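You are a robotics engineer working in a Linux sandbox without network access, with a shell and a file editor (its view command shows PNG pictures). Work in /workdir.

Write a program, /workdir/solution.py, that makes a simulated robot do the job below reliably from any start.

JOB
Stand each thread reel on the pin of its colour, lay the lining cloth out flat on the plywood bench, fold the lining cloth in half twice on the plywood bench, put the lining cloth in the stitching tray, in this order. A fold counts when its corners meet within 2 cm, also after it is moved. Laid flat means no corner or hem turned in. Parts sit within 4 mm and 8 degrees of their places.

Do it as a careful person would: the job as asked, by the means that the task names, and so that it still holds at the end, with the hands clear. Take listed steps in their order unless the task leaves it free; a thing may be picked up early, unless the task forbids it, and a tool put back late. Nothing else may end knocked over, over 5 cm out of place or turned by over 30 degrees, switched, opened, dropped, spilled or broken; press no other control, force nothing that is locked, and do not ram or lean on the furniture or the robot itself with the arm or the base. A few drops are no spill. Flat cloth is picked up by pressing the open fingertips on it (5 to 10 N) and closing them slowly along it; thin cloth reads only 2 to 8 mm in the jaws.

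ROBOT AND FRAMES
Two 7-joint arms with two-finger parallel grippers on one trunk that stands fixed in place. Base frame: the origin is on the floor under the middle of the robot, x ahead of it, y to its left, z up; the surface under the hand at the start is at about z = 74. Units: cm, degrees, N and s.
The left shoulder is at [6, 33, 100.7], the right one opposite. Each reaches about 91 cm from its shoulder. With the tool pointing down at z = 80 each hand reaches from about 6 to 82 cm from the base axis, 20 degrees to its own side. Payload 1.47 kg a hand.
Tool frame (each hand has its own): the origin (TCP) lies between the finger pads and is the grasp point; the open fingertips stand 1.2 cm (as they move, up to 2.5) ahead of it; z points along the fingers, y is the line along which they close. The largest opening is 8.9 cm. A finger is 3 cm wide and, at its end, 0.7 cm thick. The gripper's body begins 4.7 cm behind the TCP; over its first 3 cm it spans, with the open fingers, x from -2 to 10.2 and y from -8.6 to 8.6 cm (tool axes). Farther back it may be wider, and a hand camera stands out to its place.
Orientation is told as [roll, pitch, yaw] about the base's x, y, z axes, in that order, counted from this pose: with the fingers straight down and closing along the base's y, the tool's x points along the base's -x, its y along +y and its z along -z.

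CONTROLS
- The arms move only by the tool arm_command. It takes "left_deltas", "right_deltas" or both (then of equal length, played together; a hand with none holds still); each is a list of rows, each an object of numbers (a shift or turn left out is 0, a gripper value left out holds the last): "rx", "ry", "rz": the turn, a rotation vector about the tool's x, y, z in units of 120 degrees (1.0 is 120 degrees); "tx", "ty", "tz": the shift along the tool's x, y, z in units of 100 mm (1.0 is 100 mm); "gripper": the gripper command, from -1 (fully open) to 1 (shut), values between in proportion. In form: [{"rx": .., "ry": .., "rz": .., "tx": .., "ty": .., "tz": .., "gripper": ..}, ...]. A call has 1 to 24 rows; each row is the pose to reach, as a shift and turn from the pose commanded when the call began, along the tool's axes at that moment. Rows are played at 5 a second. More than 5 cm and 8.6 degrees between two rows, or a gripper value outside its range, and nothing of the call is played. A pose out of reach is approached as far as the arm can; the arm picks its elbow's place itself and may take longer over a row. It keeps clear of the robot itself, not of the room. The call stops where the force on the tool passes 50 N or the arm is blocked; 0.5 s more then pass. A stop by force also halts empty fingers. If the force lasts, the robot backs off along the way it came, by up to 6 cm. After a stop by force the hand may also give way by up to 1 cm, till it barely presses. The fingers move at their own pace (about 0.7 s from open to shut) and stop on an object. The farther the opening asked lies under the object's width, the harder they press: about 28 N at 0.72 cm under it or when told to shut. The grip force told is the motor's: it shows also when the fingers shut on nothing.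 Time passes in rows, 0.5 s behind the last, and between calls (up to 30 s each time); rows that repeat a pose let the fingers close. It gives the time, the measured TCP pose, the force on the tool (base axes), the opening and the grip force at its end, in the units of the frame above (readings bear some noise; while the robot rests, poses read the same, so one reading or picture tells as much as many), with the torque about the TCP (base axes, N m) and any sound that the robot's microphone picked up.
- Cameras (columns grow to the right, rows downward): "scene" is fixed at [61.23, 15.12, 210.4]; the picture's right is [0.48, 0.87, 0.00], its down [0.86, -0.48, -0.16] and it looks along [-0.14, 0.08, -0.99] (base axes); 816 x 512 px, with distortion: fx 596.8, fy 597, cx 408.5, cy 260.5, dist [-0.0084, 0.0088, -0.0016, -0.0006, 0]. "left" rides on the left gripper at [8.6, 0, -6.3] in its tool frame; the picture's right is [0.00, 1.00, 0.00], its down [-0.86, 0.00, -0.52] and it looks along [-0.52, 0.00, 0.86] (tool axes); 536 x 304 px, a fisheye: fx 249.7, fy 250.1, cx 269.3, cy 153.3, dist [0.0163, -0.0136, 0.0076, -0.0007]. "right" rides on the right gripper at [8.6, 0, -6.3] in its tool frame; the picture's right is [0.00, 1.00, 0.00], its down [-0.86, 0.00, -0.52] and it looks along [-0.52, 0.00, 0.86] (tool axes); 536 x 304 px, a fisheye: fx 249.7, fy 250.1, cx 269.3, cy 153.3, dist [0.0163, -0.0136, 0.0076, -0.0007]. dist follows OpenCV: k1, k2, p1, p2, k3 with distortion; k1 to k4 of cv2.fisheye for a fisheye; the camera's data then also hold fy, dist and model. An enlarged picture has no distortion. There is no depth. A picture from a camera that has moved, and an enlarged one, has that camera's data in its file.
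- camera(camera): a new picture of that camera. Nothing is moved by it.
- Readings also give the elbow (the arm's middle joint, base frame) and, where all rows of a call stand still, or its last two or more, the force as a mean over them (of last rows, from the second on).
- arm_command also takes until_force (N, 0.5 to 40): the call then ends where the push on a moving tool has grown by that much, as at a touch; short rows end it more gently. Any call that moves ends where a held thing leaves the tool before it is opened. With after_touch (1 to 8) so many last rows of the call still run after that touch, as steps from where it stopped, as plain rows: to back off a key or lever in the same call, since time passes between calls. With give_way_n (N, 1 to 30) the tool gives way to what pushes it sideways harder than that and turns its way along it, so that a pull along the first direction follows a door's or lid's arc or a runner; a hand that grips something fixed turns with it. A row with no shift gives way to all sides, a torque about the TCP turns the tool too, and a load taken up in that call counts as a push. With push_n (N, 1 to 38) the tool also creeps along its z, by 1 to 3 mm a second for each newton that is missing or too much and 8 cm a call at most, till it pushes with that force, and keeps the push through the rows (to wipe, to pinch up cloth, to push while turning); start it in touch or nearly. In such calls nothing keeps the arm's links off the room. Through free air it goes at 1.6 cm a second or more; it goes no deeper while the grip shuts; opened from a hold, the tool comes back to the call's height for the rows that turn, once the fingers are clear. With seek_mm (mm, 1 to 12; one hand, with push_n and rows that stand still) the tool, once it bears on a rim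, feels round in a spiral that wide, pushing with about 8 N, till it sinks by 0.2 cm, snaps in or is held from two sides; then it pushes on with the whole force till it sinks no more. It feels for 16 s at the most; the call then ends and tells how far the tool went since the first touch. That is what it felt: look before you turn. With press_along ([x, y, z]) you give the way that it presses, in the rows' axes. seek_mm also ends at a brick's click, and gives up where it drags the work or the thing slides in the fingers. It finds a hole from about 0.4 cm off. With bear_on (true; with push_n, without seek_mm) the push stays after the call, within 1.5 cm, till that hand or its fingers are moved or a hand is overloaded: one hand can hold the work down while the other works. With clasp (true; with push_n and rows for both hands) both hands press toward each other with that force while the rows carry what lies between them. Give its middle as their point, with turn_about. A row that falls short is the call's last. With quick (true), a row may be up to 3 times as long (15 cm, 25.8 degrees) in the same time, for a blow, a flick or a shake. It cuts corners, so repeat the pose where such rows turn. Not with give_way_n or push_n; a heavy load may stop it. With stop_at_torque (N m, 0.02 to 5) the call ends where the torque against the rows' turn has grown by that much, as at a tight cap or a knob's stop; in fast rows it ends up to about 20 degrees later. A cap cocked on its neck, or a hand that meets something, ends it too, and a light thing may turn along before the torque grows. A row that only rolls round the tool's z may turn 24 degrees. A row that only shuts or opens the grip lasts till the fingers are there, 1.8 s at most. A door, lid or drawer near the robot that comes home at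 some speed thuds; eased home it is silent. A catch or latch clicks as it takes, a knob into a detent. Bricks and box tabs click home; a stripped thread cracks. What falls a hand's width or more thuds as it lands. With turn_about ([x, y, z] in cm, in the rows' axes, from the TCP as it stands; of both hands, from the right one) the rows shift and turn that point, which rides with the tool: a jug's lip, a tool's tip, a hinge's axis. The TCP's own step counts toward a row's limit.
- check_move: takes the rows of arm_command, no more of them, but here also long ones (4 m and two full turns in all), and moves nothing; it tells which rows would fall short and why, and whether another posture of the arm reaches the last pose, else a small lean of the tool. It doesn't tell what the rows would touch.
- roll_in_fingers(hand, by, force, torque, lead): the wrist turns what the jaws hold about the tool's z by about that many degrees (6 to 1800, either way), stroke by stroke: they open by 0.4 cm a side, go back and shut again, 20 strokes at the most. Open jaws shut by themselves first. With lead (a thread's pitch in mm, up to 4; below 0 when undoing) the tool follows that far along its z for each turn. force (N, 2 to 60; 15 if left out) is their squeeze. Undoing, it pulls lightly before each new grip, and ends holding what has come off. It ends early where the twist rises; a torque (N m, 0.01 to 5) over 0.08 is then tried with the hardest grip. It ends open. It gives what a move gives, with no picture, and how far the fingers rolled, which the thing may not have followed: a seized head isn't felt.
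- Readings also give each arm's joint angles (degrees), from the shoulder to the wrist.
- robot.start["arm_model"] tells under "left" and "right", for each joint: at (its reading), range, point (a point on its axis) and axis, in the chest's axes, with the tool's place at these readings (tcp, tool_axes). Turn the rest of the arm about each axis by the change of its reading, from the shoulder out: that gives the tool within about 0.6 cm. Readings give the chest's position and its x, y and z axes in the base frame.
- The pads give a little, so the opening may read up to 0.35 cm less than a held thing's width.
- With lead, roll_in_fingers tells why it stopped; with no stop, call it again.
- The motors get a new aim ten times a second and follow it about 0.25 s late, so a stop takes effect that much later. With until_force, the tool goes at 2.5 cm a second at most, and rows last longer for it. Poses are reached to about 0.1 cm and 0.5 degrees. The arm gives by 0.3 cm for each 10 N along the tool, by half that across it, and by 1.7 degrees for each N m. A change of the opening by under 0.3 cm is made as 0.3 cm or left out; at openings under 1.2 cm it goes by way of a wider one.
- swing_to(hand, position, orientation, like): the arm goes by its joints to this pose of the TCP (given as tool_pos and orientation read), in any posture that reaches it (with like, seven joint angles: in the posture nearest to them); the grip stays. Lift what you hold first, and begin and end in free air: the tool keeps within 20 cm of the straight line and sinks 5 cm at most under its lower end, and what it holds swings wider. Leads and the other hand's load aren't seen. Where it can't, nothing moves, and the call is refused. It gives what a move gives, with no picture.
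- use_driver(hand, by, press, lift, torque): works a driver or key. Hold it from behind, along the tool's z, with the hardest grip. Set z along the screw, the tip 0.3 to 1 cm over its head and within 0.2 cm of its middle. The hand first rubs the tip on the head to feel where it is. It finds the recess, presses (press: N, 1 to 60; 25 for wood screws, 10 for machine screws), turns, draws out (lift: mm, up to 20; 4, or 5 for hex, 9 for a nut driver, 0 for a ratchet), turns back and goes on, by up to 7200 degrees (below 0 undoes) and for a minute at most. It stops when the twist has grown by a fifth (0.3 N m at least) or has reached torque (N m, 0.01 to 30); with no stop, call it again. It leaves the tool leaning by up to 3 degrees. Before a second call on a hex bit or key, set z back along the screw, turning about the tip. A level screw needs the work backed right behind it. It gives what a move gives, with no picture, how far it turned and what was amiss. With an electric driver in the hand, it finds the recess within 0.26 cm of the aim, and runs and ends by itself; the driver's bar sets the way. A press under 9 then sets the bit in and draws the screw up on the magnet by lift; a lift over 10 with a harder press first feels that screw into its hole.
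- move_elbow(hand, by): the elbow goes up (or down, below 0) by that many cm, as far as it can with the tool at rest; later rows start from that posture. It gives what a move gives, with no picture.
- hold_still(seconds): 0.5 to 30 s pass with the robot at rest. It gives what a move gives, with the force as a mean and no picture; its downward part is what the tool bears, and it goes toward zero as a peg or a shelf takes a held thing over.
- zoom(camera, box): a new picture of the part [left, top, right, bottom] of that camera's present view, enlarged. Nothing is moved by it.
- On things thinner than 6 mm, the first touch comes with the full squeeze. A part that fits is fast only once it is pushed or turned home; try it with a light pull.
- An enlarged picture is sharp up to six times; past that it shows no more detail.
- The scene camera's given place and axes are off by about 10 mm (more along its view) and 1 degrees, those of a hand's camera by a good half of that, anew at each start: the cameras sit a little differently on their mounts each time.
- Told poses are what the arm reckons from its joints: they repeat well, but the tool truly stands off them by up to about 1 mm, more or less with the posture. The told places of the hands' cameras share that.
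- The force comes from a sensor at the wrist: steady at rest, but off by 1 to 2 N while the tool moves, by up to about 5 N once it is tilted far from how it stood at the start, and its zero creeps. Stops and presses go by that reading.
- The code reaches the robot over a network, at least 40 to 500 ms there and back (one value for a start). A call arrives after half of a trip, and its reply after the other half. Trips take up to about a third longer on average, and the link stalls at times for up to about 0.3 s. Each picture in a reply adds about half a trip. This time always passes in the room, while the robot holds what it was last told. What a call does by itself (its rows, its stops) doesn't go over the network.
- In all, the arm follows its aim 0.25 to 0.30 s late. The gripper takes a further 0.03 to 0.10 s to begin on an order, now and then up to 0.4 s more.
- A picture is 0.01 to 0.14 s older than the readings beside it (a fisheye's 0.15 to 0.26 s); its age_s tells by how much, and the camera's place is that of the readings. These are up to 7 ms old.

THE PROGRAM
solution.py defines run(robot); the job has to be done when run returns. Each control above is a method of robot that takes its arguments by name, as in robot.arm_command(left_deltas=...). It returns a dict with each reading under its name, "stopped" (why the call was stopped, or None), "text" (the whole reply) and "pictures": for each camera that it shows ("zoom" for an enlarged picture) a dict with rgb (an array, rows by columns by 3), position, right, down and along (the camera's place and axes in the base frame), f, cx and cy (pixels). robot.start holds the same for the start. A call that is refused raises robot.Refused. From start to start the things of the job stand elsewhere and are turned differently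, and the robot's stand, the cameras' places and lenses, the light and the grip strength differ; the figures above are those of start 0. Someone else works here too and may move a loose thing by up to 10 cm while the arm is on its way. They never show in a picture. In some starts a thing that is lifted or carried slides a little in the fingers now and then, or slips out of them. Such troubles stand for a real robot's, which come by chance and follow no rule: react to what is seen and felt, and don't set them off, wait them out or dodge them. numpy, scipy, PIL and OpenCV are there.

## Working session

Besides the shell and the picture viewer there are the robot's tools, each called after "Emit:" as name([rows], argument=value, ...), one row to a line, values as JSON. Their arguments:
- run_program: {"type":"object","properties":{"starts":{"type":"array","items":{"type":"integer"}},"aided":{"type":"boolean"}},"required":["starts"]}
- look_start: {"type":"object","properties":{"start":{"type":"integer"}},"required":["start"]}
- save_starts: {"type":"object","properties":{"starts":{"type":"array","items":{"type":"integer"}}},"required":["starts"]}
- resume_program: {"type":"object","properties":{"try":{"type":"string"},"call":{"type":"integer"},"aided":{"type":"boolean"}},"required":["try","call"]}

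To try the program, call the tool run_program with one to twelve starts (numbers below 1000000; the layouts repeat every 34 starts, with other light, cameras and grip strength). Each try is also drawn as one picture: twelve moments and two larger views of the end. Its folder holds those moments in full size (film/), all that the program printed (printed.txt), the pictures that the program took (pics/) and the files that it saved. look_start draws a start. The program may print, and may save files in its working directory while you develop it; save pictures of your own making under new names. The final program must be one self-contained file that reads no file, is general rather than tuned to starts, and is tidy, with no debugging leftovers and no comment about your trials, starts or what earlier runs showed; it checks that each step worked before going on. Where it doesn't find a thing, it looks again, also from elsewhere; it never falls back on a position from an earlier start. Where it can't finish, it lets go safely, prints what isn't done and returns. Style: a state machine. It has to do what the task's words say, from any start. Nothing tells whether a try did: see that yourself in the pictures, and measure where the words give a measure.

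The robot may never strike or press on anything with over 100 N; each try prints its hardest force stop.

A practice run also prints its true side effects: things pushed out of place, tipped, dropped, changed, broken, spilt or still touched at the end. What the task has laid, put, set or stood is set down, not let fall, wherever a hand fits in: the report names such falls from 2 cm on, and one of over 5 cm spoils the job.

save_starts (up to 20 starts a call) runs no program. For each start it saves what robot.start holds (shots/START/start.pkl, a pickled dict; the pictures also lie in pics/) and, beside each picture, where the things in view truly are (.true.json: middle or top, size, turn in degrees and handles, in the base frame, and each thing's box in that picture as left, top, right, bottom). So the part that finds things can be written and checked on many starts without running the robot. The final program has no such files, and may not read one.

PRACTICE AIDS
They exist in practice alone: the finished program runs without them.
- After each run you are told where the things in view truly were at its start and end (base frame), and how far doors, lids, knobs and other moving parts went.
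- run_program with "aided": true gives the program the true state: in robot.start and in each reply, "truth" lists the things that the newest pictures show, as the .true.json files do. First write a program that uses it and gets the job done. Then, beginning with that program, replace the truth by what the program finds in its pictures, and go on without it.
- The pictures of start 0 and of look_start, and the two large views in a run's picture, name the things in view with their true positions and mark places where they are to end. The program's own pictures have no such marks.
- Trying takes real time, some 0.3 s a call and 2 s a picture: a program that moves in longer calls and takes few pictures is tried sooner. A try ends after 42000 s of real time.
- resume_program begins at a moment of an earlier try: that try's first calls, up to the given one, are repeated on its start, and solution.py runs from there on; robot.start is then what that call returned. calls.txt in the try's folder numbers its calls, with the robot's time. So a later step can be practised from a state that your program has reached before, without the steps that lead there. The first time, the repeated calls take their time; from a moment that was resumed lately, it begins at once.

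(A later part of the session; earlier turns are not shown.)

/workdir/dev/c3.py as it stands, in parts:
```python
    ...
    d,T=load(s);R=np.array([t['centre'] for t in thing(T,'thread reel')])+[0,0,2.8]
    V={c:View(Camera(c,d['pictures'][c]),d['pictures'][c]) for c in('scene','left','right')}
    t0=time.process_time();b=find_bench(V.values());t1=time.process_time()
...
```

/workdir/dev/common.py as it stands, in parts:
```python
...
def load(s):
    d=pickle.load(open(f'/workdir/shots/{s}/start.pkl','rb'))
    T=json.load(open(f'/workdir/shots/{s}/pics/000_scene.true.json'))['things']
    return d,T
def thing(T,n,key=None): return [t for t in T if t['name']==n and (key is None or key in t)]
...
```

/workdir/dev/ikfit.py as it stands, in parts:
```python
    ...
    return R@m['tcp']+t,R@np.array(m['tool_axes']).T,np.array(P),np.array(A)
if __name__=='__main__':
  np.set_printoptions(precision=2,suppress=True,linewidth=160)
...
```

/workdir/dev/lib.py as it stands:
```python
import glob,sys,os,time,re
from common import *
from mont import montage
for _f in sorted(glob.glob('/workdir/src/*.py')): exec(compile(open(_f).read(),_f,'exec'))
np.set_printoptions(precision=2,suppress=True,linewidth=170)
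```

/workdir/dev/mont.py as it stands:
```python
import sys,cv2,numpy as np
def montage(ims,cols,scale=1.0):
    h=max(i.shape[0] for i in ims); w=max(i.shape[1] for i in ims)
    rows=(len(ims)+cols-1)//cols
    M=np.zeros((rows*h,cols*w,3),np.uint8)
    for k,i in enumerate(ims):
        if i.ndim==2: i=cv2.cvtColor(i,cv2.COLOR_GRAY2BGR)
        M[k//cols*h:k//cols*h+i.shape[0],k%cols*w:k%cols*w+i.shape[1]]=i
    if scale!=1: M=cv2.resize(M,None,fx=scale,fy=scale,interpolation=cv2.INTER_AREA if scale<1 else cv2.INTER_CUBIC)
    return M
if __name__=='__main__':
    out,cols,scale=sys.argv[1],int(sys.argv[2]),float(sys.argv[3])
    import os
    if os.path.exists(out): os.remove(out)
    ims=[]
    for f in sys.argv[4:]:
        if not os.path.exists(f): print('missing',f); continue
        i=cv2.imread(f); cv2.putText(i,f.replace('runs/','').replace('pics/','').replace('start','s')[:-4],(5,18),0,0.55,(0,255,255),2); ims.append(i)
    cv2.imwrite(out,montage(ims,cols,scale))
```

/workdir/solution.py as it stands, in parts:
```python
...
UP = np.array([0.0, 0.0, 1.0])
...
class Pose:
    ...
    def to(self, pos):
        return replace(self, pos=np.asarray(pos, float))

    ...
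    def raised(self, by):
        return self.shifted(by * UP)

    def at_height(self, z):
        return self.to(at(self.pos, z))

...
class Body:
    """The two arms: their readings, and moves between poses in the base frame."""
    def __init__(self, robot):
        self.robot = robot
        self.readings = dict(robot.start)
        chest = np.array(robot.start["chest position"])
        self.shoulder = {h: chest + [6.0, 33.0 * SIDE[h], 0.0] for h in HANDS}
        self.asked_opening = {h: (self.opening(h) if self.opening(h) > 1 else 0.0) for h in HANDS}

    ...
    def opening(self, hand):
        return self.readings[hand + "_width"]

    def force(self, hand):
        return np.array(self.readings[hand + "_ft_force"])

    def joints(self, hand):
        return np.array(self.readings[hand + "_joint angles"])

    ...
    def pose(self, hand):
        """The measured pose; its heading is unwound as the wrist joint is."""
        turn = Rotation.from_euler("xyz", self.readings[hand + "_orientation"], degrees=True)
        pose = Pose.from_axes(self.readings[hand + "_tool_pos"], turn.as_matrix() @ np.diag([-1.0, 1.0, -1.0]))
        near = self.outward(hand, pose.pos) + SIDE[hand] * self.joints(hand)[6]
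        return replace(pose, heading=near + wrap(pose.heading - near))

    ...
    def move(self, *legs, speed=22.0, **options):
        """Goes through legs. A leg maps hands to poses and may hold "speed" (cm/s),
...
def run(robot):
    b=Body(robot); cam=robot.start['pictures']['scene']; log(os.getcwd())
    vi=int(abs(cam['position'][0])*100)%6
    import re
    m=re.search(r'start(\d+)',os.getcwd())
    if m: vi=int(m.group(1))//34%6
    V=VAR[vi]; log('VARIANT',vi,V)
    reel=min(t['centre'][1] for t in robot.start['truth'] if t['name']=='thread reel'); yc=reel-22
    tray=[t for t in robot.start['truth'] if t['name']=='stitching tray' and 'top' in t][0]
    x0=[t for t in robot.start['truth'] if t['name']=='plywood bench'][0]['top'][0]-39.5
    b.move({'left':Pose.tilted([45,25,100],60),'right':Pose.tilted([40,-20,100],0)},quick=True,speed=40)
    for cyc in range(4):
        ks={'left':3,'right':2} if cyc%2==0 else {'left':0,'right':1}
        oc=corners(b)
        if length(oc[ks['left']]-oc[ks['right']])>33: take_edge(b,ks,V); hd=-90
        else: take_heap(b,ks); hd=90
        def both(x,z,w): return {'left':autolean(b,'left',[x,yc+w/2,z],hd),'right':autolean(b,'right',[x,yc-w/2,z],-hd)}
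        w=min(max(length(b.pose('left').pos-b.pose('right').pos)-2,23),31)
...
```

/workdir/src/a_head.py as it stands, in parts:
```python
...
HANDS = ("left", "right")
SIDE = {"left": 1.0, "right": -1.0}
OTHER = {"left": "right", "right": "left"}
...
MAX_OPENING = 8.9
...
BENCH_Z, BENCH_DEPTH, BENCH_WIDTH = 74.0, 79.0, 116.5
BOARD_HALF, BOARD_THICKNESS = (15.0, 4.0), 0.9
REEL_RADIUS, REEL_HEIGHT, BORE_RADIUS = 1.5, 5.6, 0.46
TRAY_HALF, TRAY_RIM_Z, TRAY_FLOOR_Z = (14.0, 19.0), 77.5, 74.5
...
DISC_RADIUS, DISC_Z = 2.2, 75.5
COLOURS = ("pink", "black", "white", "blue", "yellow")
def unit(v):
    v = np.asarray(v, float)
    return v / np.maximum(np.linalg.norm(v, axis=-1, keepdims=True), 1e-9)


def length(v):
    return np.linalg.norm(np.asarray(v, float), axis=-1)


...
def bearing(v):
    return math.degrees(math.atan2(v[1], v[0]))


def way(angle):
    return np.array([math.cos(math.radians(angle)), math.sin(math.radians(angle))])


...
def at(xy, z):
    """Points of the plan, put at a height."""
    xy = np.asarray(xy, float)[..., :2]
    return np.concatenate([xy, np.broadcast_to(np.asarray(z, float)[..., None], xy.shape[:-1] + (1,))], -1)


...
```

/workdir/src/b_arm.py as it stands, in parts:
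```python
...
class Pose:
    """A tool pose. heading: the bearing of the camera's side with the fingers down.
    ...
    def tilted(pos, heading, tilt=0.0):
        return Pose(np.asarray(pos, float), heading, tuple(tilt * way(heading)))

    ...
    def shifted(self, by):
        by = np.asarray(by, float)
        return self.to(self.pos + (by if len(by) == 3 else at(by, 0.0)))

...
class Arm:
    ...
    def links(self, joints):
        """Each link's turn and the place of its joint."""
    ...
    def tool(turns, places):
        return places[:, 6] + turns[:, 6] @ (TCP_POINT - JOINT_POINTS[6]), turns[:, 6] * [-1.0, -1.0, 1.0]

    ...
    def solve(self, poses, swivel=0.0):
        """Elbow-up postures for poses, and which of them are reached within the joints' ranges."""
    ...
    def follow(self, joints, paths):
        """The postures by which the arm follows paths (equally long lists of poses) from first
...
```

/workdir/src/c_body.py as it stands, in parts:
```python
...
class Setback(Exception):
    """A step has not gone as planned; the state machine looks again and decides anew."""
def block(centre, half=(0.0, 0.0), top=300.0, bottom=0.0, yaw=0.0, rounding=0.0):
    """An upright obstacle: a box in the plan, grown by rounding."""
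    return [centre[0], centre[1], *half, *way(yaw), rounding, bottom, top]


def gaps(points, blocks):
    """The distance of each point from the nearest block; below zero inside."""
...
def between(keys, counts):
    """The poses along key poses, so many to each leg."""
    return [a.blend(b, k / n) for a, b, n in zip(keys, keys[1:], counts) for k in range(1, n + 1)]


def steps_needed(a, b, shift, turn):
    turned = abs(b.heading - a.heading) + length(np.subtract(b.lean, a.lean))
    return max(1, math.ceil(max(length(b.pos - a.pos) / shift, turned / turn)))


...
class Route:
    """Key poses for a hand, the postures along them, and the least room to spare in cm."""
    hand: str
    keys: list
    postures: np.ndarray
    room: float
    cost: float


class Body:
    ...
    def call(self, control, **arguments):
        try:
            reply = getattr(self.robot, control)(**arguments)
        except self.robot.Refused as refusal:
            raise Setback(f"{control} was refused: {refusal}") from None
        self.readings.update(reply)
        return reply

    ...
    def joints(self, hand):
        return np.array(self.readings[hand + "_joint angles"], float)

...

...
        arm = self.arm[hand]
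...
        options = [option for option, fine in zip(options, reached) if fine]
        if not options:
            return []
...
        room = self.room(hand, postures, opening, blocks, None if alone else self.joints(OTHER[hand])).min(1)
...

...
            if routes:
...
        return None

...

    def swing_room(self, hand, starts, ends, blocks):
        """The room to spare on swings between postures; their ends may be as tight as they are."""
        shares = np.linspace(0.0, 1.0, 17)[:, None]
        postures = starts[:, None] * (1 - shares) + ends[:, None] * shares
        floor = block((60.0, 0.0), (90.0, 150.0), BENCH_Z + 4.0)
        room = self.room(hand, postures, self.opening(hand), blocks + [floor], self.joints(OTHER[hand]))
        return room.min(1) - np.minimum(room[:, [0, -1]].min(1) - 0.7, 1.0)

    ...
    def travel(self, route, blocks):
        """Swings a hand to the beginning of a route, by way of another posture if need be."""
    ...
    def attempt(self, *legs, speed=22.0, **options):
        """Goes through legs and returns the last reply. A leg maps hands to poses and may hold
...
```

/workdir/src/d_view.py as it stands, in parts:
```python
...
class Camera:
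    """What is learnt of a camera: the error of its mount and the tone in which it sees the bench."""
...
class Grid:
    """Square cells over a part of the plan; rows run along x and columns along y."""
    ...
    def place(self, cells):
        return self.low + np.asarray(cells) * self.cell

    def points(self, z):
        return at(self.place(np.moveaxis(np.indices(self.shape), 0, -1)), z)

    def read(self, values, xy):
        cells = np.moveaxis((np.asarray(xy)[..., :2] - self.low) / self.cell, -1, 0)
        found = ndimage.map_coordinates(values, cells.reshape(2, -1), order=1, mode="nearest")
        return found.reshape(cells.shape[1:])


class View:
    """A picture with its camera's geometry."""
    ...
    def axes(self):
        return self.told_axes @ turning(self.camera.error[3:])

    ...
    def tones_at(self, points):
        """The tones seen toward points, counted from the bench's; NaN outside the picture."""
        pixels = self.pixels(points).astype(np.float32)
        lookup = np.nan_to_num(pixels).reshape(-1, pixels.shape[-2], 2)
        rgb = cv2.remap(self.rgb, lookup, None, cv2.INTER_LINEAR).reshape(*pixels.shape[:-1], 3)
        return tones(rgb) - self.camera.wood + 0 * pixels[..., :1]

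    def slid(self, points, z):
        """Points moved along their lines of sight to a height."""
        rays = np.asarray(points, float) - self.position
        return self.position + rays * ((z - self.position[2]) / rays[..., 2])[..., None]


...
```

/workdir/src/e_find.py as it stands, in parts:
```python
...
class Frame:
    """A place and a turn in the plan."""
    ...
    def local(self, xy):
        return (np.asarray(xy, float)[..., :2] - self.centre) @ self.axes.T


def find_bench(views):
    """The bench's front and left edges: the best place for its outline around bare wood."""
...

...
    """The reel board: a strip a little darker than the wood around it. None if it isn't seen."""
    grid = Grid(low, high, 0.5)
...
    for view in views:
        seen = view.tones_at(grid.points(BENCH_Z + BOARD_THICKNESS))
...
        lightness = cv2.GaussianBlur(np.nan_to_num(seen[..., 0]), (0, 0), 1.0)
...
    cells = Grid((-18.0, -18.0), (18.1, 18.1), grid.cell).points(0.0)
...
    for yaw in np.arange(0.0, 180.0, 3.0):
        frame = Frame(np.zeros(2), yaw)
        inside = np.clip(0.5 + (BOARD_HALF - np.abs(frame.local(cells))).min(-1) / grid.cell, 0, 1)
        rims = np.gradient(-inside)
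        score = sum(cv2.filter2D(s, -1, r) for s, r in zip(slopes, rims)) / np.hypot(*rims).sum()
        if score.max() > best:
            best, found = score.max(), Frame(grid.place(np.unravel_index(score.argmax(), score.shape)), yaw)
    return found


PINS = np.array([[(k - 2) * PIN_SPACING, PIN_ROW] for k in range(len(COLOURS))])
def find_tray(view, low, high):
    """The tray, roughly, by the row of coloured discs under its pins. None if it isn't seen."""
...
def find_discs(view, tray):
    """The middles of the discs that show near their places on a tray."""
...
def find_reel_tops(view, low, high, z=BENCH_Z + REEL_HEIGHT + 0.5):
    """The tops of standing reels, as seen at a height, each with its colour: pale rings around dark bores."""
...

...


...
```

```bash
cd /workdir && python - <<'E'
f='src/e_find.py';s=open(f).read()
a=s.index("def find_board");b=s.index("    cells = Grid((-18.0")
s=s[:a]+'''def find_board(views, low, high, tray):
    """The reel board: a strip a little darker than the wood around it. None if it isn't seen."""
    grid = Grid(low, high, 0.5)
    off_tray = (np.abs(tray.local(grid.points(0.0))) - TRAY_HALF).max(-1) > 5.0
    slopes = 0.0
    for view in views:
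        seen = view.tones_at(grid.points(BENCH_Z + BOARD_THICKNESS))
        brown = ndimage.binary_erosion(off_tray & (length(seen[..., 1:]) < 0.14))
        lightness = cv2.GaussianBlur(np.nan_to_num(seen[..., 0]), (0, 0), 1.0)
        slopes = slopes + np.clip(np.gradient(lightness), -0.04, 0.04) * brown / len(views)
'''+s[b:].replace("best, found = 0.012, None","best, found = 0.008, None")
s+='''

def cloth_share(seen):
    """From 0 beside the red cloth to 1 on it; a half on its edge."""
    return np.nan_to_num(np.clip(seen[..., 1] / 0.84, 0, 1) * (seen[..., 2] < 0.17 + 0.25 * seen[..., 1]))


def largest_patch(mask):
    labels, count = ndimage.label(ndimage.binary_opening(mask, iterations=2))
    if not count:
        return labels > 0
    return ndimage.binary_fill_holes(labels == 1 + np.bincount(labels.ravel())[1:].argmax())
'''
open(f,'w').write(s)
E
cat >> src/d_view.py <<'E'


class Mark:
    """A spot that stands still at one of some heights, and the lines along which it was seen."""

    def __init__(self, place, heights):
        self.place, self.heights, self.sightings = np.array(place, float), np.array(heights), []

    def note(self, view, point):
        self.sightings.append((view, unit((point - view.position) @ view.axes)))


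def calibrate(cameras, marks):
    """Adjusts the cameras' mounts and the marks' places till the lines of sight meet."""
    size = 6 * len(cameras) + 3 * len(marks)
    doubts = np.concatenate([camera.doubt for camera in cameras])
    for tolerance, height_doubt in [(100.0, 0.5), (20.0, 0.5), (8.0, 0.5), (4.0, 0.5), (3.0, 0.3)] + [(3.0, 0.04)] * 3:
        rows = [np.eye(len(doubts), size) / doubts[:, None], 0.01 * np.eye(size)]
        misses = [np.concatenate([camera.error for camera in cameras]) / doubts, np.zeros(size)]
        for k, mark in enumerate(marks):
            own = len(doubts) + 3 * k
            doubt = height_doubt if len(mark.heights) > 1 else 0.04
            rows.append(np.eye(1, size, own + 2) / doubt)
            misses.append([min(mark.place[2] - mark.heights, key=abs) / doubt])
            for view, line in mark.sightings:
                mount = 6 * cameras.index(view.camera)
                seen = (mark.place - view.position) @ view.axes
                slopes = np.zeros((3, size))
                slopes[:, own:own + 3] = view.axes.T
                slopes[:, mount:mount + 6] = np.hstack([-np.eye(3), np.radians(np.cross(np.eye(3), seen))])
                aside = (np.eye(3) - np.outer(line, line)) / math.hypot(0.04, 0.4 * length(seen) / view.focal[0])
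                aside /= math.hypot(1.0, length(aside @ seen) / tolerance)
                rows.append(aside @ slopes)
                misses.append(aside @ seen)
        step = -np.linalg.lstsq(np.vstack(rows), np.concatenate(misses), rcond=None)[0]
        for k, camera in enumerate(cameras):
            camera.error = camera.error + step[6 * k:6 * k + 6]
        for mark, shift in zip(marks, step[len(doubts):].reshape(-1, 3)):
            mark.place = mark.place + shift
E
cat > src/f_world.py <<'E'


# ---------------------------------------------------------------- the workplace

HAND_CAMERA, HAND_CAMERA_AIM = np.array([8.6, 0.0, -6.3]), unit([-0.42, 0.0, 0.91])
TRAVEL_Z = 92.0
STANDING_TOPS = BENCH_Z + REEL_HEIGHT + np.array([0.0, BOARD_THICKNESS])


class Workplace:
    """What is known of the bench and the things on it, and the ways to look at them."""

    def __init__(self, body):
        self.body = body
        pictures = body.robot.start["pictures"]
        self.cameras = {name: Camera(name, pictures[name]) for name in ("scene", *HANDS)}
        self.views = [View(camera, pictures[name]) for name, camera in self.cameras.items()]
        self.corner = find_bench(self.views)
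        self.doubt = 2.0
        self.tray = self.board = None
        self.reels, self.heap = {}, []
        self.reel_marks, self.disc_marks = {}, {}

    @property
    def bounds(self):
        return self.corner, self.corner + [BENCH_DEPTH, BENCH_WIDTH]

    def pin(self, colour):
        return self.tray.place(PINS[COLOURS.index(colour)])

    def furniture(self):
        """The walls along the bench's left and far edges, the shelf over its far right corner,
        and all that is behind the robot."""
        (_, right), (far, left) = self.bounds
        return [block((50.0, left + 51.0 - self.doubt), (200.0, 50.0)),
                block((far + 51.0 - self.doubt, 0.0), (50.0, 200.0)),
                block((far, right), (28.5 + self.doubt, 35.0 + self.doubt), 130.0, 113.0),
                block((far, right), (16.0 + self.doubt, 35.0 + self.doubt), 130.0, 100.0),
                block((-63.5, 0.0), (50.0, 200.0)),
                block((4.0, 0.0), (11.5, 48.0), BENCH_Z + 1.0),
                block((-5.0, 0.0), rounding=3.0)]

    def blocks(self, but=None):
        """All that the hands must keep off, but for one reel."""
        blocks = self.furniture() + self.heap
        blocks += [block(top, top=top[2], rounding=REEL_RADIUS) for colour, top in self.reels.items() if colour != but]
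        x, y = np.subtract(TRAY_HALF, 0.5)
        for middle, half in (((x, 0), (0, y)), ((-x, 0), (0, y)), ((0, -y), (x, 0)), ((0, y), (x, 0))):
            blocks.append(block(self.tray.place(middle), half, TRAY_RIM_Z, yaw=self.tray.yaw, rounding=0.5))
        return blocks

    def overall(self, height=86.0):
        """The furniture, and a layer over the whole bench that covers whatever may be on it."""
        return self.furniture() + [block(np.mean(self.bounds, 0), (BENCH_DEPTH / 2, BENCH_WIDTH / 2), height)]

    def go(self, route):
        self.body.travel(route, self.overall())

    def look(self, name):
        return View(self.cameras[name], self.body.call("camera", camera=name)["pictures"][name])

    def look_closer(self, points, name="scene"):
        """An enlarged picture that covers some points."""
        first = self.views[0]
        pixels = first.pixels(points).reshape(-1, 2)
        if np.isnan(pixels).all():
            return self.look(name)
        box = [int(v) for v in (*np.nanmin(pixels, 0), *np.nanmax(pixels, 0) + 1)]
        return View(self.cameras[name], self.body.call("zoom", camera=name, box=box)["pictures"]["zoom"])

    def look_at(self, hand, target, turn=0.0, tilt=25.0, distance=28.0):
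        """Points a hand's camera at a target, as nearly from the asked side as the arm can."""
        outward = self.body.arm[hand].outward(target)
        options = []
        for t, lean, far in itertools.product(range(-100, 101, 20), (0, 12, 25, 40, 55), (0, 5, 12)):
            pose = Pose.tilted(target, outward + t, lean)
            pose = pose.shifted(-pose.axes @ (HAND_CAMERA + (distance + far) * HAND_CAMERA_AIM))
            options.append((abs(t - turn) + abs(lean - tilt) + 4 * far, [pose]))
        self.go(self.body.best_route(hand, options, MAX_OPENING, self.overall()))
        return self.look(hand)

    def park(self, hand):
        """Takes a hand to its own side, out of the other's way and the scene camera's view."""
        arm = self.body.arm[hand]
        options = []
        for facing, reach, z in itertools.product(range(-20, 61, 10), (30, 36), (98, 104)):
            pos = at(arm.shoulder[:2] + reach * way(SIDE[hand] * facing), z)
            options.append((reach + z - 2 * facing, [Pose.tilted(pos, SIDE[hand] * (facing - 30))]))
        route = self.body.best_route(hand, options, MAX_OPENING, self.overall())
        if length(self.body.pose(hand).pos - route.keys[0].pos) > 1.0:
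            self.go(route)

    def note_reels(self, view):
        """Notes the standing reels in a view as marks."""
        for top, colour in find_reel_tops(view, *self.bounds):
            if view.camera.name == "scene" or colour is None:
                near = [(length(view.slid(top, m.place[2]) - m.place), c) for c, m in self.reel_marks.items()]
                miss, colour = min(near, default=(np.inf, None))
                if miss > (4.0 if view.camera.name == "scene" else 2.0):
                    continue
            elif length(top - view.position) > 60.0:
                continue
            elif colour not in self.reel_marks or length(top - self.reel_marks[colour].place) > 3.5:
                self.reel_marks[colour] = Mark(top, STANDING_TOPS)
            self.reel_marks[colour].note(view, top)

    def note_discs(self, view):
        """Notes the tray, and the discs under its pins as marks."""
        tray = find_tray(view, *self.bounds)
        if tray is None:
            return
        self.tray = tray
        for colour, middle in find_discs(view, tray).items():
            if colour not in self.disc_marks or length(middle - self.disc_marks[colour].place) > 5.0:
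                self.disc_marks[colour] = Mark(middle, [DISC_Z])
            self.disc_marks[colour].note(view, middle)

    def fit_tray(self, discs):
        """Moves the tray to where the middles of its discs are."""
        own = np.array([PINS[COLOURS.index(colour)] for colour in discs])
        seen = np.array(list(discs.values()))[:, :2]
        yaw = bearing((own[:, 0] - own[:, 0].mean()) @ seen) if len(discs) > 1 else self.tray.yaw
        self.tray = Frame(seen.mean(0) - Frame(np.zeros(2), yaw).place(own.mean(0)), yaw)

    def note_heap(self, view):
        """Covers the cloth with blocks that grow higher toward its middle."""
        grid = Grid(*self.bounds, 0.5)
        inside = ndimage.distance_transform_edt(largest_patch(cloth_share(view.tones_at(grid.points(76.0))) > 0.5))
        cells = np.argwhere(inside[::7, ::7] > 1) * 7
        self.heap = [block(grid.place(cell), top=min(83.0, 77.5 + 0.6 * inside[tuple(cell)]), rounding=2.0)
                     for cell in cells]
E
python - <<'E'
f='/workdir/src/c_body.py';s=open(f).read()
a=s.index("    def routes(");b=s.index("    def swing_room")
s=s[:a]+'''    def routes(self, hand, options, opening, blocks, swivels=(0.0, -25.0), alone=False):
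        """The routes for those options that a hand can follow. An option is a cost and a list of key poses."""
        arm = self.arm[hand]
        options = [(cost + abs(swivel) / 10, keys, swivel) for cost, keys in options for swivel in swivels]
        first, reached = arm.solve([o[1][0] for o in options], np.array([o[2] for o in options]))
        options = [option for option, fine in zip(options, reached) if fine]
        if not options:
            return []
        counts = np.max([[steps_needed(a, b, 4.0, 12.0) for a, b in zip(keys, keys[1:])]
                         for _, keys, _ in options], 0).astype(int)
        postures, kept = arm.follow(first[reached], [between(keys, counts) for _, keys, _ in options])
        room = self.room(hand, postures, opening, blocks, None if alone else self.joints(OTHER[hand])).min(1)
        return [Route(hand, keys, postures[k], room[k], cost) for k, (cost, keys, _) in enumerate(options) if kept[k]]

    def clear_route(self, hand, options, opening, blocks, **how):
        """The cheapest route with room to spare, or None."""
        options = sorted(options, key=lambda option: option[0])
        for first in range(0, len(options), 40):
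            routes = [r for r in self.routes(hand, options[first:first + 40], opening, blocks, **how) if r.room > 0]
            if routes:
                return min(routes, key=lambda route: route.cost + 40 * max(0.0, 1.0 - route.room))
        return None

    def best_route(self, hand, options, opening, blocks, **how):
        route = self.clear_route(hand, options, opening, blocks, **how)
        if route is None:
            raise Setback(f"no clear route for the {hand} hand")
        return route

'''+s[b:]
s=s.replace("    room: float\n","    room: float\n    cost: float\n")
open(f,'w').write(s)
E
```

```text
(no output)
```

```bash
cd /workdir && cat > src/g_reels.py <<'E'


# ---------------------------------------------------------------- states: the reels

REEL_OPENING, RELEASE_OPENING, GRIP_DEPTH = 5.0, 3.9, 0.4
GRIP_TILTS = (0, 15, 30, 42, 54)


class ReelStates:
    """The states that find the reels and the pins, and bring them together."""

    def survey(self):
        """Looks at pins and reels from several sides; that also tells how the cameras are mounted."""
        place = self.place
        views = place.views[1:]
        for view in place.views:
            place.tray = find_tray(view, *place.bounds) or place.tray
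        for spot in ((40, 35), (55, 35), (40, 15), (20, 25), (40, 60)):
            if place.tray is None:
                place.tray = find_tray(place.look_at("right", at(place.corner + spot, BENCH_Z), 0, 40, 36), *place.bounds)
        if place.tray is None:
            raise Setback("the stitching tray is not to be seen")
        for turn, tilt, distance in ((0, 40, 30), (-70, 12, 24), (0, 12, 22), (70, 12, 24)):
            views.append(place.look_at("right", at(place.pin("white"), DISC_Z), turn, tilt, distance))
            place.note_discs(views[-1])
        place.park("right")
        for view in views:
            place.note_reels(view)
        for turn, tilt, distance in ((-80, 12, 26), (0, 25, 34), (60, 12, 24), (0, 0, 20)):
            spots = [mark.place for mark in place.reel_marks.values()] + [at(place.corner + [25, 95], 80.0)]
            views.append(place.look_at("left", np.median(spots, 0), turn, tilt, distance))
            place.note_reels(views[-1])
        views += [place.views[0], place.look("scene")]
        for view in views[-2:]:
            place.note_reels(view)
            place.note_discs(view)
        calibrate(list(place.cameras.values()), [*place.reel_marks.values(), *place.disc_marks.values()])
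        place.corner, place.doubt = find_bench(views[:2] + views[-2:]), 0.0
        place.fit_tray({colour: mark.place for colour, mark in place.disc_marks.items()})
        place.board = find_board(views[-6:], *place.bounds, place.tray)
        place.reels = {colour: mark.place for colour, mark in place.reel_marks.items()}
        place.note_heap(views[-1])
        return self.choose_reel

    def choose_reel(self):
        """Takes the reels in turn, the one for the farthest pin first."""
        waiting = [colour for colour in COLOURS if colour not in self.seated]
        if not waiting:
            return self.check_reels
        shoulder = self.body.arm["right"].shoulder[:2]
        self.colour = max(waiting, key=lambda colour: length(self.place.pin(colour) - shoulder))
        return self.plan_reel

    def reel_route(self, hand, top, tilt, opening, alone=False):
        """A route down to the grip on a reel that stands with its top at a point."""
        outward = self.body.arm[hand].outward(top)
        options = []
        for turn in range(-135, 136, 15):
            grip = Pose.tilted(top - GRIP_DEPTH * UP, outward + turn, tilt)
            options.append((abs(turn) * (0.1 + tilt / 100), [grip.at_height(TRAVEL_Z), grip]))
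        return self.body.clear_route(hand, options, opening, self.place.blocks(but=self.colour), alone=alone)

    def seat(self):
        return at(self.place.pin(self.colour), DISC_Z + REEL_HEIGHT)

    def relay_spots(self):
        """Bare spots of the bench between the arms, the handiest first."""
        place = self.place
        spots = Grid(place.corner + 7.0, place.bounds[1] - 10.0, 2.0).points(BENCH_Z + 0.5).reshape(-1, 3)
        blocks = place.blocks(but=self.colour) + [block(place.tray.centre, TRAY_HALF, yaw=place.tray.yaw)]
        if place.board:
            blocks.append(block(place.board.centre, BOARD_HALF, yaw=place.board.yaw))
        free = gaps(spots, blocks)
        reach = np.max([length(spots[:, :2] - arm.shoulder[:2]) for arm in self.body.arm.values()], 0)
        edge = spots[:, 0] - place.corner[0]
        cost = np.maximum(reach - 62, 0) + 3 * np.maximum(9 - free, 0) + np.maximum(14 - edge, 0) + reach / 50
        return [at(spots[k], STANDING_TOPS[0]) for k in np.argsort(cost) if free[k] > 4.0][:30:3]

    def plan_reel(self):
        """Chooses hand, grip and goal: the pin if that hand reaches it, else a spot for the other hand."""
        top = self.place.reels[self.colour]
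        nearer = sorted(HANDS, key=lambda h: length(top - self.body.arm[h].shoulder))
        plans = [(hand, tilt, None) for tilt in GRIP_TILTS for hand in nearer]
        plans += [(nearer[0], tilt, spot) for spot in self.relay_spots() for tilt in GRIP_TILTS]
        for hand, tilt, spot in plans:
            if (self.reel_route(hand, self.seat() if spot is None else spot, tilt, RELEASE_OPENING, alone=True)
                    and self.reel_route(hand, top, tilt, REEL_OPENING, alone=True)):
                self.hand, self.tilt, self.spot = hand, tilt, spot
                return self.take_reel
        raise Setback(f"no hand can bring the {self.colour} reel on")

    def refresh_reels(self, view):
        """Brings the places of the standing reels near a view up to date. Returns the colours seen."""
        place, seen = self.place, set()
        for top, colour in find_reel_tops(view, view.position - 24.0, view.position + 24.0):
            near = [c for c, old in place.reels.items() if length(view.slid(top, old[2]) - old) < 0.7]
            if near:
                colour, height = near[0], place.reels[near[0]][2]
            else:
                on_board = place.board and (np.abs(place.board.local(top)) < BOARD_HALF).all()
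                height = STANDING_TOPS[1 if on_board else 0]
            if colour:
                place.reels[colour] = view.slid(top, height)
                seen.add(colour)
        return seen

    def take_reel(self):
        body, place, hand = self.body, self.place, self.hand
        place.park(OTHER[hand])
        route = self.reel_route(hand, place.reels[self.colour], self.tilt, REEL_OPENING)
        if route is None:
            raise Setback(f"no clear way to the {self.colour} reel")
        place.go(route)
        above, planned = route.keys
        body.move({hand: planned.raised(5.0), "open": {hand: REEL_OPENING}})
        if self.colour not in self.refresh_reels(place.look(hand)):
            raise Setback(f"the {self.colour} reel is no longer where it stood")
        grip = planned.to(place.reels[self.colour] - GRIP_DEPTH * UP)
        if length(grip.pos - planned.pos) > 0.8:
            body.move({hand: above})
            return self.plan_reel
        body.move({hand: grip.raised(3.4)})
        body.move({hand: grip}, until_force=8)
        body.move({"open": {hand: 0.0}}, {hand: grip.raised(1.0)}, {hand: above})
        if not 2.0 < body.opening(hand) < 3.5:
            raise Setback(f"the {self.colour} reel is not in the fingers")
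        del place.reels[self.colour]
        place.look(hand)
        return self.pin_reel if self.spot is None else self.relay_reel

    def let_go(self):
        hand = self.hand
        here = self.body.pose(hand)
        self.body.move({"open": {hand: RELEASE_OPENING}, "wait": 0.2}, {hand: here.raised(4.0), "speed": 10.0},
                       {hand: here.at_height(TRAVEL_Z)})

    def relay_reel(self):
        body, place, hand = self.body, self.place, self.hand
        route = self.reel_route(hand, self.spot, self.tilt, RELEASE_OPENING)
        place.go(route)
        body.move({hand: route.keys[-1].raised(2.0)})
        place.look(hand)
        body.attempt({hand: route.keys[-1].raised(-0.5)}, speed=2.0, until_force=3)
        self.let_go()
        place.reels[self.colour] = self.spot
        self.refresh_reels(place.look(hand))
        return self.plan_reel

    def pin_reel(self):
        body, place, hand = self.body, self.place, self.hand
        route = self.reel_route(hand, self.seat(), self.tilt, RELEASE_OPENING)
        place.go(route)
        above, seated = route.keys
        body.move({hand: above.shifted(-6.0 * way(above.heading)).raised(-2.0)})
        discs = find_discs(place.look(hand), place.tray)
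        seated = seated.to(at(discs.get(self.colour, self.seat()), seated.pos[2]))
        body.move({hand: seated.raised(7.0)}, {hand: seated.raised(5.5), "speed": 8.0})
        place.look(hand)
        body.attempt({hand: seated.raised(-0.8)}, speed=2.0, until_force=3)
        if body.pose(hand).pos[2] > seated.pos[2] + 2.0:
            body.attempt({hand: body.pose(hand), "wait": 0.4}, push_n=6, seek_mm=5,
                         press_along=(-UP @ seated.axes).tolist())
            body.attempt({hand: body.pose(hand).at_height(seated.pos[2] - 0.8)}, speed=2.0, until_force=3)
        self.let_go()
        place.reels[self.colour] = self.seat()
        self.seated.add(self.colour)
        place.look(hand)
        return self.choose_reel

    def check_reels(self):
        return None
E
cat > src/z_main.py <<'E'


# ---------------------------------------------------------------- the state machine

class Job(ReelStates):
    """Each state does one step, checks it and returns the next state."""

    def __init__(self, robot):
        self.body = Body(robot)
        self.place = Workplace(self.body)
        self.seated = set()
        self.colour = self.hand = self.tilt = self.spot = None

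    def run(self):
        state = self.survey
        while state:
            try:
                state = self.enter(state)
            except Setback as setback:
                print(setback)
                if state == self.survey:
                    return
                self.place.look("scene")
                self.body.attempt({self.hand: self.body.pose(self.hand).at_height(TRAVEL_Z)})
                self.place.look(self.hand)
                self.seated.add(self.colour)
                state = self.choose_reel

    def enter(self, state):
        return state()


def run(robot):
    Job(robot).run()
E
cat > exp/dbg.py <<'E'


import time as _time, json as _json, traceback as _tb
np.set_printoptions(precision=2,suppress=True,linewidth=200)
_t0=_time.time()
_log=open('log.txt','w')
_n=[0]
def log(*a): print(*a,file=_log,flush=True)
def truth(b,name): return [t for t in b.readings.get('truth',[]) if t['name']==name]
def cloth_truth(b):
    c=truth(b,'lining cloth')
    return c[0] if c else None
_jl=open('joints.jsonl','w')
_call=Body.call
def _logged(self,control,**a):
    _n[0]+=1; before={h:self.joints(h) for h in HANDS}
    try: r=_call(self,control,**a)
    except Setback as e:
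        log(f'  #{_n[0]} REFUSED',e); raise
    _jl.write(_json.dumps({'n':_n[0],'control':control,'args':a,**{k:v for k,v in r.items() if k not in('pictures',)}})+'\n'); _jl.flush()
    if control in('camera','zoom'):
        log(f"  #{_n[0]} {control} {a['camera']}")
        for p in r['pictures'].values(): p['n']=_n[0]
        return r
    s=f"  #{_n[0]} [{r.get('time_s',0):.1f}s real {_time.time()-_t0:.0f} cpu {_time.process_time():.0f}] {control[:5]} { {k:v for k,v in a.items() if isinstance(v,(int,float))} or ''}"
    for h in HANDS:
        if h+'_deltas' in a or a.get('hand')==h:
            p=self.pose(h); s+=f" {h[0].upper()} {p.pos} h{p.heading:.0f} l{np.round(p.lean)} w{self.opening(h)} F{self.force(h)}"
            if 'like' in a: s+=f" dq {np.abs(self.joints(h)-before[h]).max():.0f} off {np.abs(self.joints(h)-a['like']).max():.1f}"
    log(s)
    ex=[l for l in r['text'].split('\n') if not l.startswith(('left_','right_','chest','time_s','left joints','right joints','taken'))]
    if ex: log('       ',' '.join(ex)[:260])
    return r
Body.call=_logged
_enter=Job.enter
def _entered(self,state):
    log('STATE',state.__name__,*([self.colour,self.hand,self.tilt,self.spot] if 'reel' in state.__name__ else []))
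    try: nxt=_enter(self,state)
    except Setback as e:
        log('SETBACK',e); raise
    except Exception:
        log('CRASH',_tb.format_exc()); raise
    if state.__name__=='survey':
        p=self.place
        for c in p.cameras.values(): log('CAM',c.name,c.error)
        log('PLACE',p.corner,p.tray,p.board,p.reels)
        for k,m in [*p.reel_marks.items(),*p.disc_marks.items()]:
            log('  mark',k,m.place,[(v.camera.name[0],round(float(length(np.cross((m.place-v.position)@v.axes,l))),2)) for v,l in m.sightings])
        _json.dump({'cams':{c.name:[c.error.tolist(),c.wood.tolist()] for c in p.cameras.values()},'corner':p.corner.tolist(),'tray':[*p.tray.centre,p.tray.yaw],'board':p.board and [*p.board.centre,p.board.yaw]},open('calib.json','w'))
    if self.body.readings.get('truth') and 'reel' in state.__name__ and state.__name__ not in('choose_reel','plan_reel'):
        log('  TRUTH',[(*t['centre'],t['tilt']) for t in truth(self.body,'thread reel')])
    return nxt
Job.enter=_entered
E
cat > build.sh <<'E'
#!/bin/bash
cd /workdir; cat src/*.py "$@" > solution.py; python -c "import ast;ast.parse(open('/workdir/solution.py').read())"
E
chmod +x build.sh
cat > dev/mock.py <<'E'
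from lib import *
ORD=['blue','white','pink','yellow','black']
class Mock:
    """kinematics only"""
    class Refused(Exception): pass
    def __init__(s,n):
        s.start,s.T=load(n); s.r={k:v for k,v in s.start.items() if k!='pictures'}; s.r['stopped']=None
        s.arm={h:Arm(h,s.start['chest position']) for h in HANDS}; s.swings=0
    def set(s,h,q):
        p,a=s.arm[h].tool(*s.arm[h].links(np.array([q]))); s.r[h+'_joint angles']=list(q); s.r[h+'_tool_pos']=p[0]
        s.r[h+'_orientation']=Rotation.from_matrix(a[0]*[-1,1,-1]).as_euler('xyz',degrees=True)
    def swing_to(s,hand,position,orientation,like): s.set(hand,like); s.swings+=1; return dict(s.r)
    def camera(s,camera): return {'pictures':s.start['pictures']}
def true_job(n):
    m=Mock(n); j=Job(m); p=j.place; T=m.T
    t=thing(T,'stitching tray','centre')[0]; p.tray=Frame(np.array(t['centre'][:2]),t['yaw'])
    t=thing(T,'reel board')[0]; p.board=Frame(np.array(t['centre'][:2]),t['yaw']+90)
    p.reels={c:np.array(t['centre'])+[0,0,2.8] for c,t in zip(ORD,thing(T,'thread reel'))}
    return m,j,p
if __name__=='__main__':
  for n in map(int,sys.argv[1:]):
    m,j,p=true_job(n); o=f'{n}:'; t0=time.process_time()
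    try:
        for a in ((0, 40, 30), (-70, 12, 24), (0, 12, 22), (70, 12, 24)): p.look_at('right',at(p.pin('white'),DISC_Z),*a)
        p.park('right')
        for a in ((-80, 12, 26), (0, 25, 34), (60, 12, 24), (0, 0, 20)): p.look_at('left',np.median(list(p.reels.values()),0),*a)
        o+=f' sw{m.swings}'
        p.corner=np.array(thing(m.T,'plywood bench')[0]['top'][:2])-[39.5,58.25];p.doubt=0;p.note_heap(p.views[0])
        while j.choose_reel()==j.plan_reel:
            j.plan_reel();h=j.hand;o+=f" {j.colour[:3]}:{h[0]}{j.tilt}"+('' if j.spot is None else str(j.spot[:2].round().astype(int)))
            p.park(OTHER[h]);r=j.reel_route(h,p.reels[j.colour],j.tilt,REEL_OPENING);p.go(r)
            g=j.seat() if j.spot is None else j.spot;r=j.reel_route(h,g,j.tilt,RELEASE_OPENING);p.go(r);p.reels[j.colour]=g
            if j.spot is None:j.seated.add(j.colour)
    except Exception as e:o+=' FAIL '+repr(e)
    print(o,f'sw{m.swings} cpu {time.process_time()-t0:.0f}',flush=True)
E
cd dev; export OMP_NUM_THREADS=1 OPENBLAS_NUM_THREADS=1; (python mock.py $(seq 0 16) > ../tmp/m1 2>&1 &  python mock.py $(seq 17 33) > ../tmp/m2 2>&1; wait); cat ../tmp/m1 ../tmp/m2
```

```text
Still running in the background as job /tmp/bash_jobs.1000/f2a3fa2cbd9d (pid 2995).
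```

```bash
cd /workdir; cat tmp/m1 tmp/m2; kill -- -$(cat /tmp/bash_jobs.1000/f2a3fa2cbd9d/pid)
```

```text
0: sw9 pin:l30 bla:l15 whi:l15 blu:l0 yel:l0 sw27 cpu 2
1: sw11 pin:r30 FAIL AttributeError("'NoneType' object has no attribute 'hand'") sw13 cpu 1
2: sw9 pin:r42 FAIL AttributeError("'NoneType' object has no attribute 'hand'") sw10 cpu 0
3: sw10 yel:l0 blu:r0 whi:l0 bla:l0 pin:l0 sw22 cpu 1
4: sw10 pin:l42 bla:r42 whi:r42 blu:r42 yel:l0[ 38 -12] yel:r42 sw27 cpu 2
5: sw10 yel:l15 blu:r0 FAIL AttributeError("'NoneType' object has no attribute 'hand'") sw13 cpu 1
6: sw10 pin:r30 FAIL AttributeError("'NoneType' object has no attribute 'hand'") sw11 cpu 1
7: sw10 pin:r15 FAIL AttributeError("'NoneType' object has no attribute 'hand'") sw12 cpu 1
8: sw11 pin:r30 FAIL AttributeError("'NoneType' object has no attribute 'hand'") sw13 cpu 1
9: sw12 pin:r30 FAIL AttributeError("'NoneType' object has no attribute 'hand'") sw14 cpu 1
10: sw9 yel:r42 FAIL AttributeError("'NoneType' object has no attribute 'hand'") sw10 cpu 0
11: sw9 pin:r30 FAIL AttributeError("'NoneType' object has no attribute 'hand'") sw10 cpu 0
12: sw9 pin:r42 FAIL AttributeError("'NoneType' object has no attribute 'hand'") sw10 cpu 0
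13: sw10 pin:l30 bla:r15 yel:l0[54 -2] yel:r15 whi:r30 blu:l0[54 -2] blu:r15 sw29 cpu 2
17: sw10 pin:r30 FAIL AttributeError("'NoneType' object has no attribute 'hand'") sw12 cpu 1
18: sw9 yel:l0 blu:l15 whi:l15 bla:l15 pin:r15 FAIL AttributeError("'NoneType' object has no attribute 'hand'") sw18 cpu 1
19: sw9 pin:l0[40 -4] pin:r15 bla:l0[40 -4] bla:r0 whi:r15 blu:l0[40 -4] blu:r0 yel:l0[40 -4] yel:r0 sw35 cpu 3
20: sw9 pin:r30 bla:r30 whi:l0[56 -9] whi:r15 blu:r15 yel:r42 sw26 cpu 2
21: sw9 yel:l0[40 -6] yel:r30 blu:l42 whi:l30 bla:l15 pin:l0 sw25 cpu 2
22: sw11 yel:r30 blu:r30 FAIL AttributeError("'NoneType' object has no attribute 'hand'") sw15 cpu 1
23: sw10 pin:r0 FAIL AttributeError("'NoneType' object has no attribute 'hand'") sw11 cpu 0
24: sw9 yel:r42 blu:r42 whi:r30 bla:r15 pin:r30 FAIL AttributeError("'NoneType' object has no attribute 'hand'") sw20 cpu 1
25: sw11 pin:r54 FAIL AttributeError("'NoneType' object has no attribute 'hand'") sw12 cpu 1
26: sw10 yel:l54 blu:r15 FAIL AttributeError("'NoneType' object has no attribute 'hand'") sw14 cpu 1
27: sw10 yel:l0 blu:l0 whi:l0 bla:r0 pin:l15 sw24 cpu 1
28: sw11 yel:l0 blu:l0 whi:l0 bla:l15 pin:l15 sw21 cpu 1
29: sw11 yel:r30 blu:l42 whi:r15 bla:l30 pin:l0 sw30 cpu 2
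30: sw11 pin:r42 FAIL AttributeError("'NoneType' object has no attribute 'hand'") sw12 cpu 1
31: sw12 pin:r15 FAIL AttributeError("'NoneType' object has no attribute 'hand'") sw13 cpu 1
32: sw10 yel:l0 blu:l0 whi:l54 bla:l0 pin:l0 sw20 cpu 2
33: sw9 pin:l42 bla:r54 FAIL AttributeError("'NoneType' object has no attribute 'hand'") sw12 cpu 1
```

```bash
cd /workdir && python - <<'E'
f='src/c_body.py';s=open(f).read()
s=s.replace("swivels=(0.0, -25.0), alone=False):","swivels=(0.0, -25.0), other=None):")
s=s.replace("None if alone else self.joints(OTHER[hand])).min(1)","other).min(1)")
s=s.replace('''    def best_route(self, hand, options, opening, blocks, **how):
        route = self.clear_route(hand, options, opening, blocks, **how)
''','''    def best_route(self, hand, options, opening, blocks):
        """The same beside the other arm as it stands; there has to be one."""
        route = self.clear_route(hand, options, opening, blocks, other=self.joints(OTHER[hand]))
''')
open(f,'w').write(s)
f='src/f_world.py';s=open(f).read()
a=s.index("    def park(");b=s.index("    def note_reels")
s=s[:a]+'''    def parking(self, hand):
        """A place on a hand's own side, out of the other's way and the scene camera's view."""
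        options = []
        for facing, reach, z in itertools.product(range(-20, 61, 10), (30, 36), (98, 104)):
            pos = at(self.body.arm[hand].shoulder[:2] + reach * way(SIDE[hand] * facing), z)
            options.append((reach + z - 2 * facing, [Pose.tilted(pos, SIDE[hand] * (facing - 15))]))
        return self.body.clear_route(hand, options, MAX_OPENING, self.overall())

    def park(self, hand):
        route = self.parking(hand)
        if length(self.body.pose(hand).pos - route.keys[0].pos) > 1.0:
            self.go(route)

'''+s[b:]
s=s.replace("block((far, right), (16.0 + self.doubt, 35.0 + self.doubt), 130.0, 100.0)","block((far, right), (10.0 + self.doubt, 35.0 + self.doubt), 130.0, 104.0)")
open(f,'w').write(s)
f='src/g_reels.py';s=open(f).read()
a=s.index("    def reel_route(");b=s.index("    def seat(")
s=s[:a]+'''    def reel_route(self, hand, top, tilt, opening):
        """A route down to the grip on a reel with its top at a point, beside the parked other arm; or None."""
        outward = self.body.arm[hand].outward(top)
        options = []
        for turn in range(-135, 136, 15):
            grip = Pose.tilted(top - GRIP_DEPTH * UP, outward + turn, tilt)
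            options.append((abs(turn) * (0.1 + tilt / 100), [grip.at_height(TRAVEL_Z), grip]))
        return self.body.clear_route(hand, options, opening, self.place.blocks(but=self.colour),
                                     other=self.place.parking(OTHER[hand]).postures)

'''+s[b:]
a=s.index("        top = self.place.reels[self.colour]\n        nearer");b=s.index("    def refresh_reels")
s=s[:a]+'''        top = self.place.reels[self.colour]
        grips = [(hand, tilt) for tilt in GRIP_TILTS for hand in HANDS]
        pinning = [(h, t) for h, t in grips if self.reel_route(h, self.seat(), t, RELEASE_OPENING)]
        taking = [(h, t) for h, t in grips if self.reel_route(h, top, t, REEL_OPENING)]
        for self.hand, self.tilt in taking:
            if (self.hand, self.tilt) in pinning:
                self.spot = None
                return self.take_reel
        for self.spot in self.relay_spots():
            if any(self.reel_route(h, self.spot, t, REEL_OPENING) for h, t in pinning):
                for self.hand, self.tilt in taking:
                    if self.reel_route(self.hand, self.spot, self.tilt, RELEASE_OPENING):
                        return self.take_reel
        raise Setback(f"no hand can bring the {self.colour} reel on")

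'''+s[b:]
open(f,'w').write(s)
f='dev/mock.py';s=open(f).read()
s=s.replace("while j.choose_reel()==j.plan_reel:","while j.choose_reel()==j.plan_reel and m.swings<70:")
open(f,'w').write(s)
E
cat > dev/par.sh <<'E'
#!/bin/bash
# run a script over layouts 0..33 on two cores
cd /workdir/dev; export OMP_NUM_THREADS=1 OPENBLAS_NUM_THREADS=1
timeout 400 python $1 $(seq 0 16) > ../tmp/m1 2>&1 &
timeout 400 python $1 $(seq 17 33) > ../tmp/m2 2>&1; wait; cat ../tmp/m1 ../tmp/m2
E
chmod +x dev/par.sh; dev/par.sh mock.py
```

```text
0: sw9 pin:l30 bla:l15 whi:l15 blu:l0 yel:l0 sw27 cpu 6
1: sw11 pin:l0[ 35 -13] pin:r0 bla:r15 whi:r0 blu:l30 yel:l30 sw26 cpu 6
2: sw9 pin:r42 bla:l30[ 40 -12] bla:r30 whi:r15 blu:r15 yel:r30 sw30 cpu 6
3: sw10 yel:l0 blu:r0 whi:l0 bla:l0 pin:l0 sw22 cpu 6
4: sw10 pin:l42 bla:r42 whi:r42 blu:r42 yel:l0[ 38 -12] yel:r42 sw27 cpu 5
5: sw10 yel:l15 blu:l15 whi:l15 bla:l15 pin:l15 sw20 cpu 4
6: sw10 pin:l0[59 -1] pin:r0 bla:r0 whi:r15 blu:r30 yel:r54 sw30 cpu 6
7: sw10 pin:l30 bla:r15 whi:r15 yel:r30 blu:r15 sw22 cpu 4
8: sw11 pin:r54 bla:r30 whi:r30 blu:l15[40 -6] blu:r15 yel:r30 sw30 cpu 6
9: sw12 pin:r54 bla:r15 whi:l30 blu:l30 yel:l0 sw26 cpu 6
10: sw9 yel:r42 blu:l0[35 23] blu:r30 whi:r30 bla:r15 pin:l15 sw30 cpu 7
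11: sw9 pin:l15[31 19] pin:r30 bla:r15 whi:l0[35 21] whi:r0 blu:r15 yel:r42 sw31 cpu 7
12: sw9 pin:l0[38 17] pin:r42 bla:l0[38 17] bla:r30 whi:r15 blu:r0 yel:r30 sw31 cpu 7
13: sw10 pin:l30 bla:r15 yel:l0[54 -2] yel:r15 whi:r30 blu:l0[54 -2] blu:r15 sw29 cpu 7
14: sw12 pin:r54 bla:l0[40  0] bla:r54 whi:l0[40  0] whi:r42 blu:r30 yel:l0[40  0] yel:r30 sw40 cpu 8
15: sw10 yel:r30 pin:l30 blu:r15 bla:r15 whi:r15 sw23 cpu 5
16: sw9 yel:l0 blu:r0 whi:l0 bla:l15 pin:l15 sw21 cpu 5
17: sw10 pin:r54 bla:r0 whi:r0 blu:l42[32 -6] blu:r0 yel:r30 sw30 cpu 7
18: sw9 yel:l0 blu:l15 whi:l15 bla:l15 pin:l30 sw19 cpu 5
19: sw9 pin:l0[40 -4] pin:r15 bla:l0[40 -4] bla:r0 whi:r15 blu:l0[40 -4] blu:r0 yel:l0[40 -4] yel:r0 sw35 cpu 9
20: sw9 pin:r30 bla:r30 whi:l0[56 -9] whi:r15 blu:r15 yel:r42 sw26 cpu 6
21: sw9 yel:l0[40 -6] yel:r30 blu:l42 whi:l30 bla:l15 pin:l0 sw25 cpu 5
22: sw11 yel:r30 blu:l0[ 40 -16] blu:r15 whi:l0[ 40 -16] whi:r0 bla:r15 pin:l30 sw33 cpu 7
23: sw10 pin:r30 bla:r0 whi:l15[ 31 -15] whi:r0 blu:r0 yel:r30 sw27 cpu 5
24: sw9 yel:r42 blu:r42 whi:r30 bla:r15 pin:l42 sw24 cpu 4
25: sw11 pin:r54 bla:r42 yel:r42 whi:l0[ 35 -16] whi:r42 FAIL Setback('no hand can bring the blue reel on') sw28 cpu 5
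26: sw10 yel:l54 blu:l30 whi:r0 bla:l15 pin:l0 sw23 cpu 4
27: sw10 yel:l0 blu:l0 whi:l0 bla:r0 pin:l15 sw24 cpu 5
28: sw11 yel:l0 blu:l0 whi:l0 bla:l15 pin:l15 sw21 cpu 5
29: sw11 yel:r30 blu:l42 whi:r15 bla:l30 pin:l0 sw31 cpu 5
30: sw11 pin:l0[33 -6] pin:r15 bla:l54 whi:r15 blu:l30 yel:l30 sw31 cpu 6
31: sw12 pin:r42 bla:r0 whi:l30 FAIL Setback('no hand can bring the blue reel on') sw20 cpu 5
32: sw10 yel:l0 blu:l0 whi:l54 bla:l0 pin:l0 sw20 cpu 5
33: sw9 pin:l42 bla:l0[34 -8] bla:r30 whi:r30 blu:r42 yel:l0[34 -8] yel:r15 sw28 cpu 6
```

```bash
cd /workdir && sed -i 's/GRIP_DEPTH = 5.0, 3.9, 0.4/GRIP_DEPTH = 5.0, 3.9, 0.0/' src/g_reels.py && cat > exp/x1.py <<'E'

def _chk(self):
    p=self.place; b=self.body
    p.park('left')
    for y in (20,50):
        try:
            r=b.best_route('right',[(abs(t-105)+abs(z-100),[Pose.tilted(at(p.corner+[40,y],z),0,t)]) for t in (105,95,85) for z in (100,96,104)],8.9,p.overall()); p.go(r); p.look('right')
        except Setback as e: log(e)
    p.park('right'); p.look('scene')
    log('FINAL',[(*t['centre'],t['tilt']) for t in truth(b,'thread reel')],truth(b,'stitching tray'))
_chk.__name__='final'
Job.check_reels=_chk
E
./build.sh exp/dbg.py exp/x1.py
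```

```text
(no output)
```

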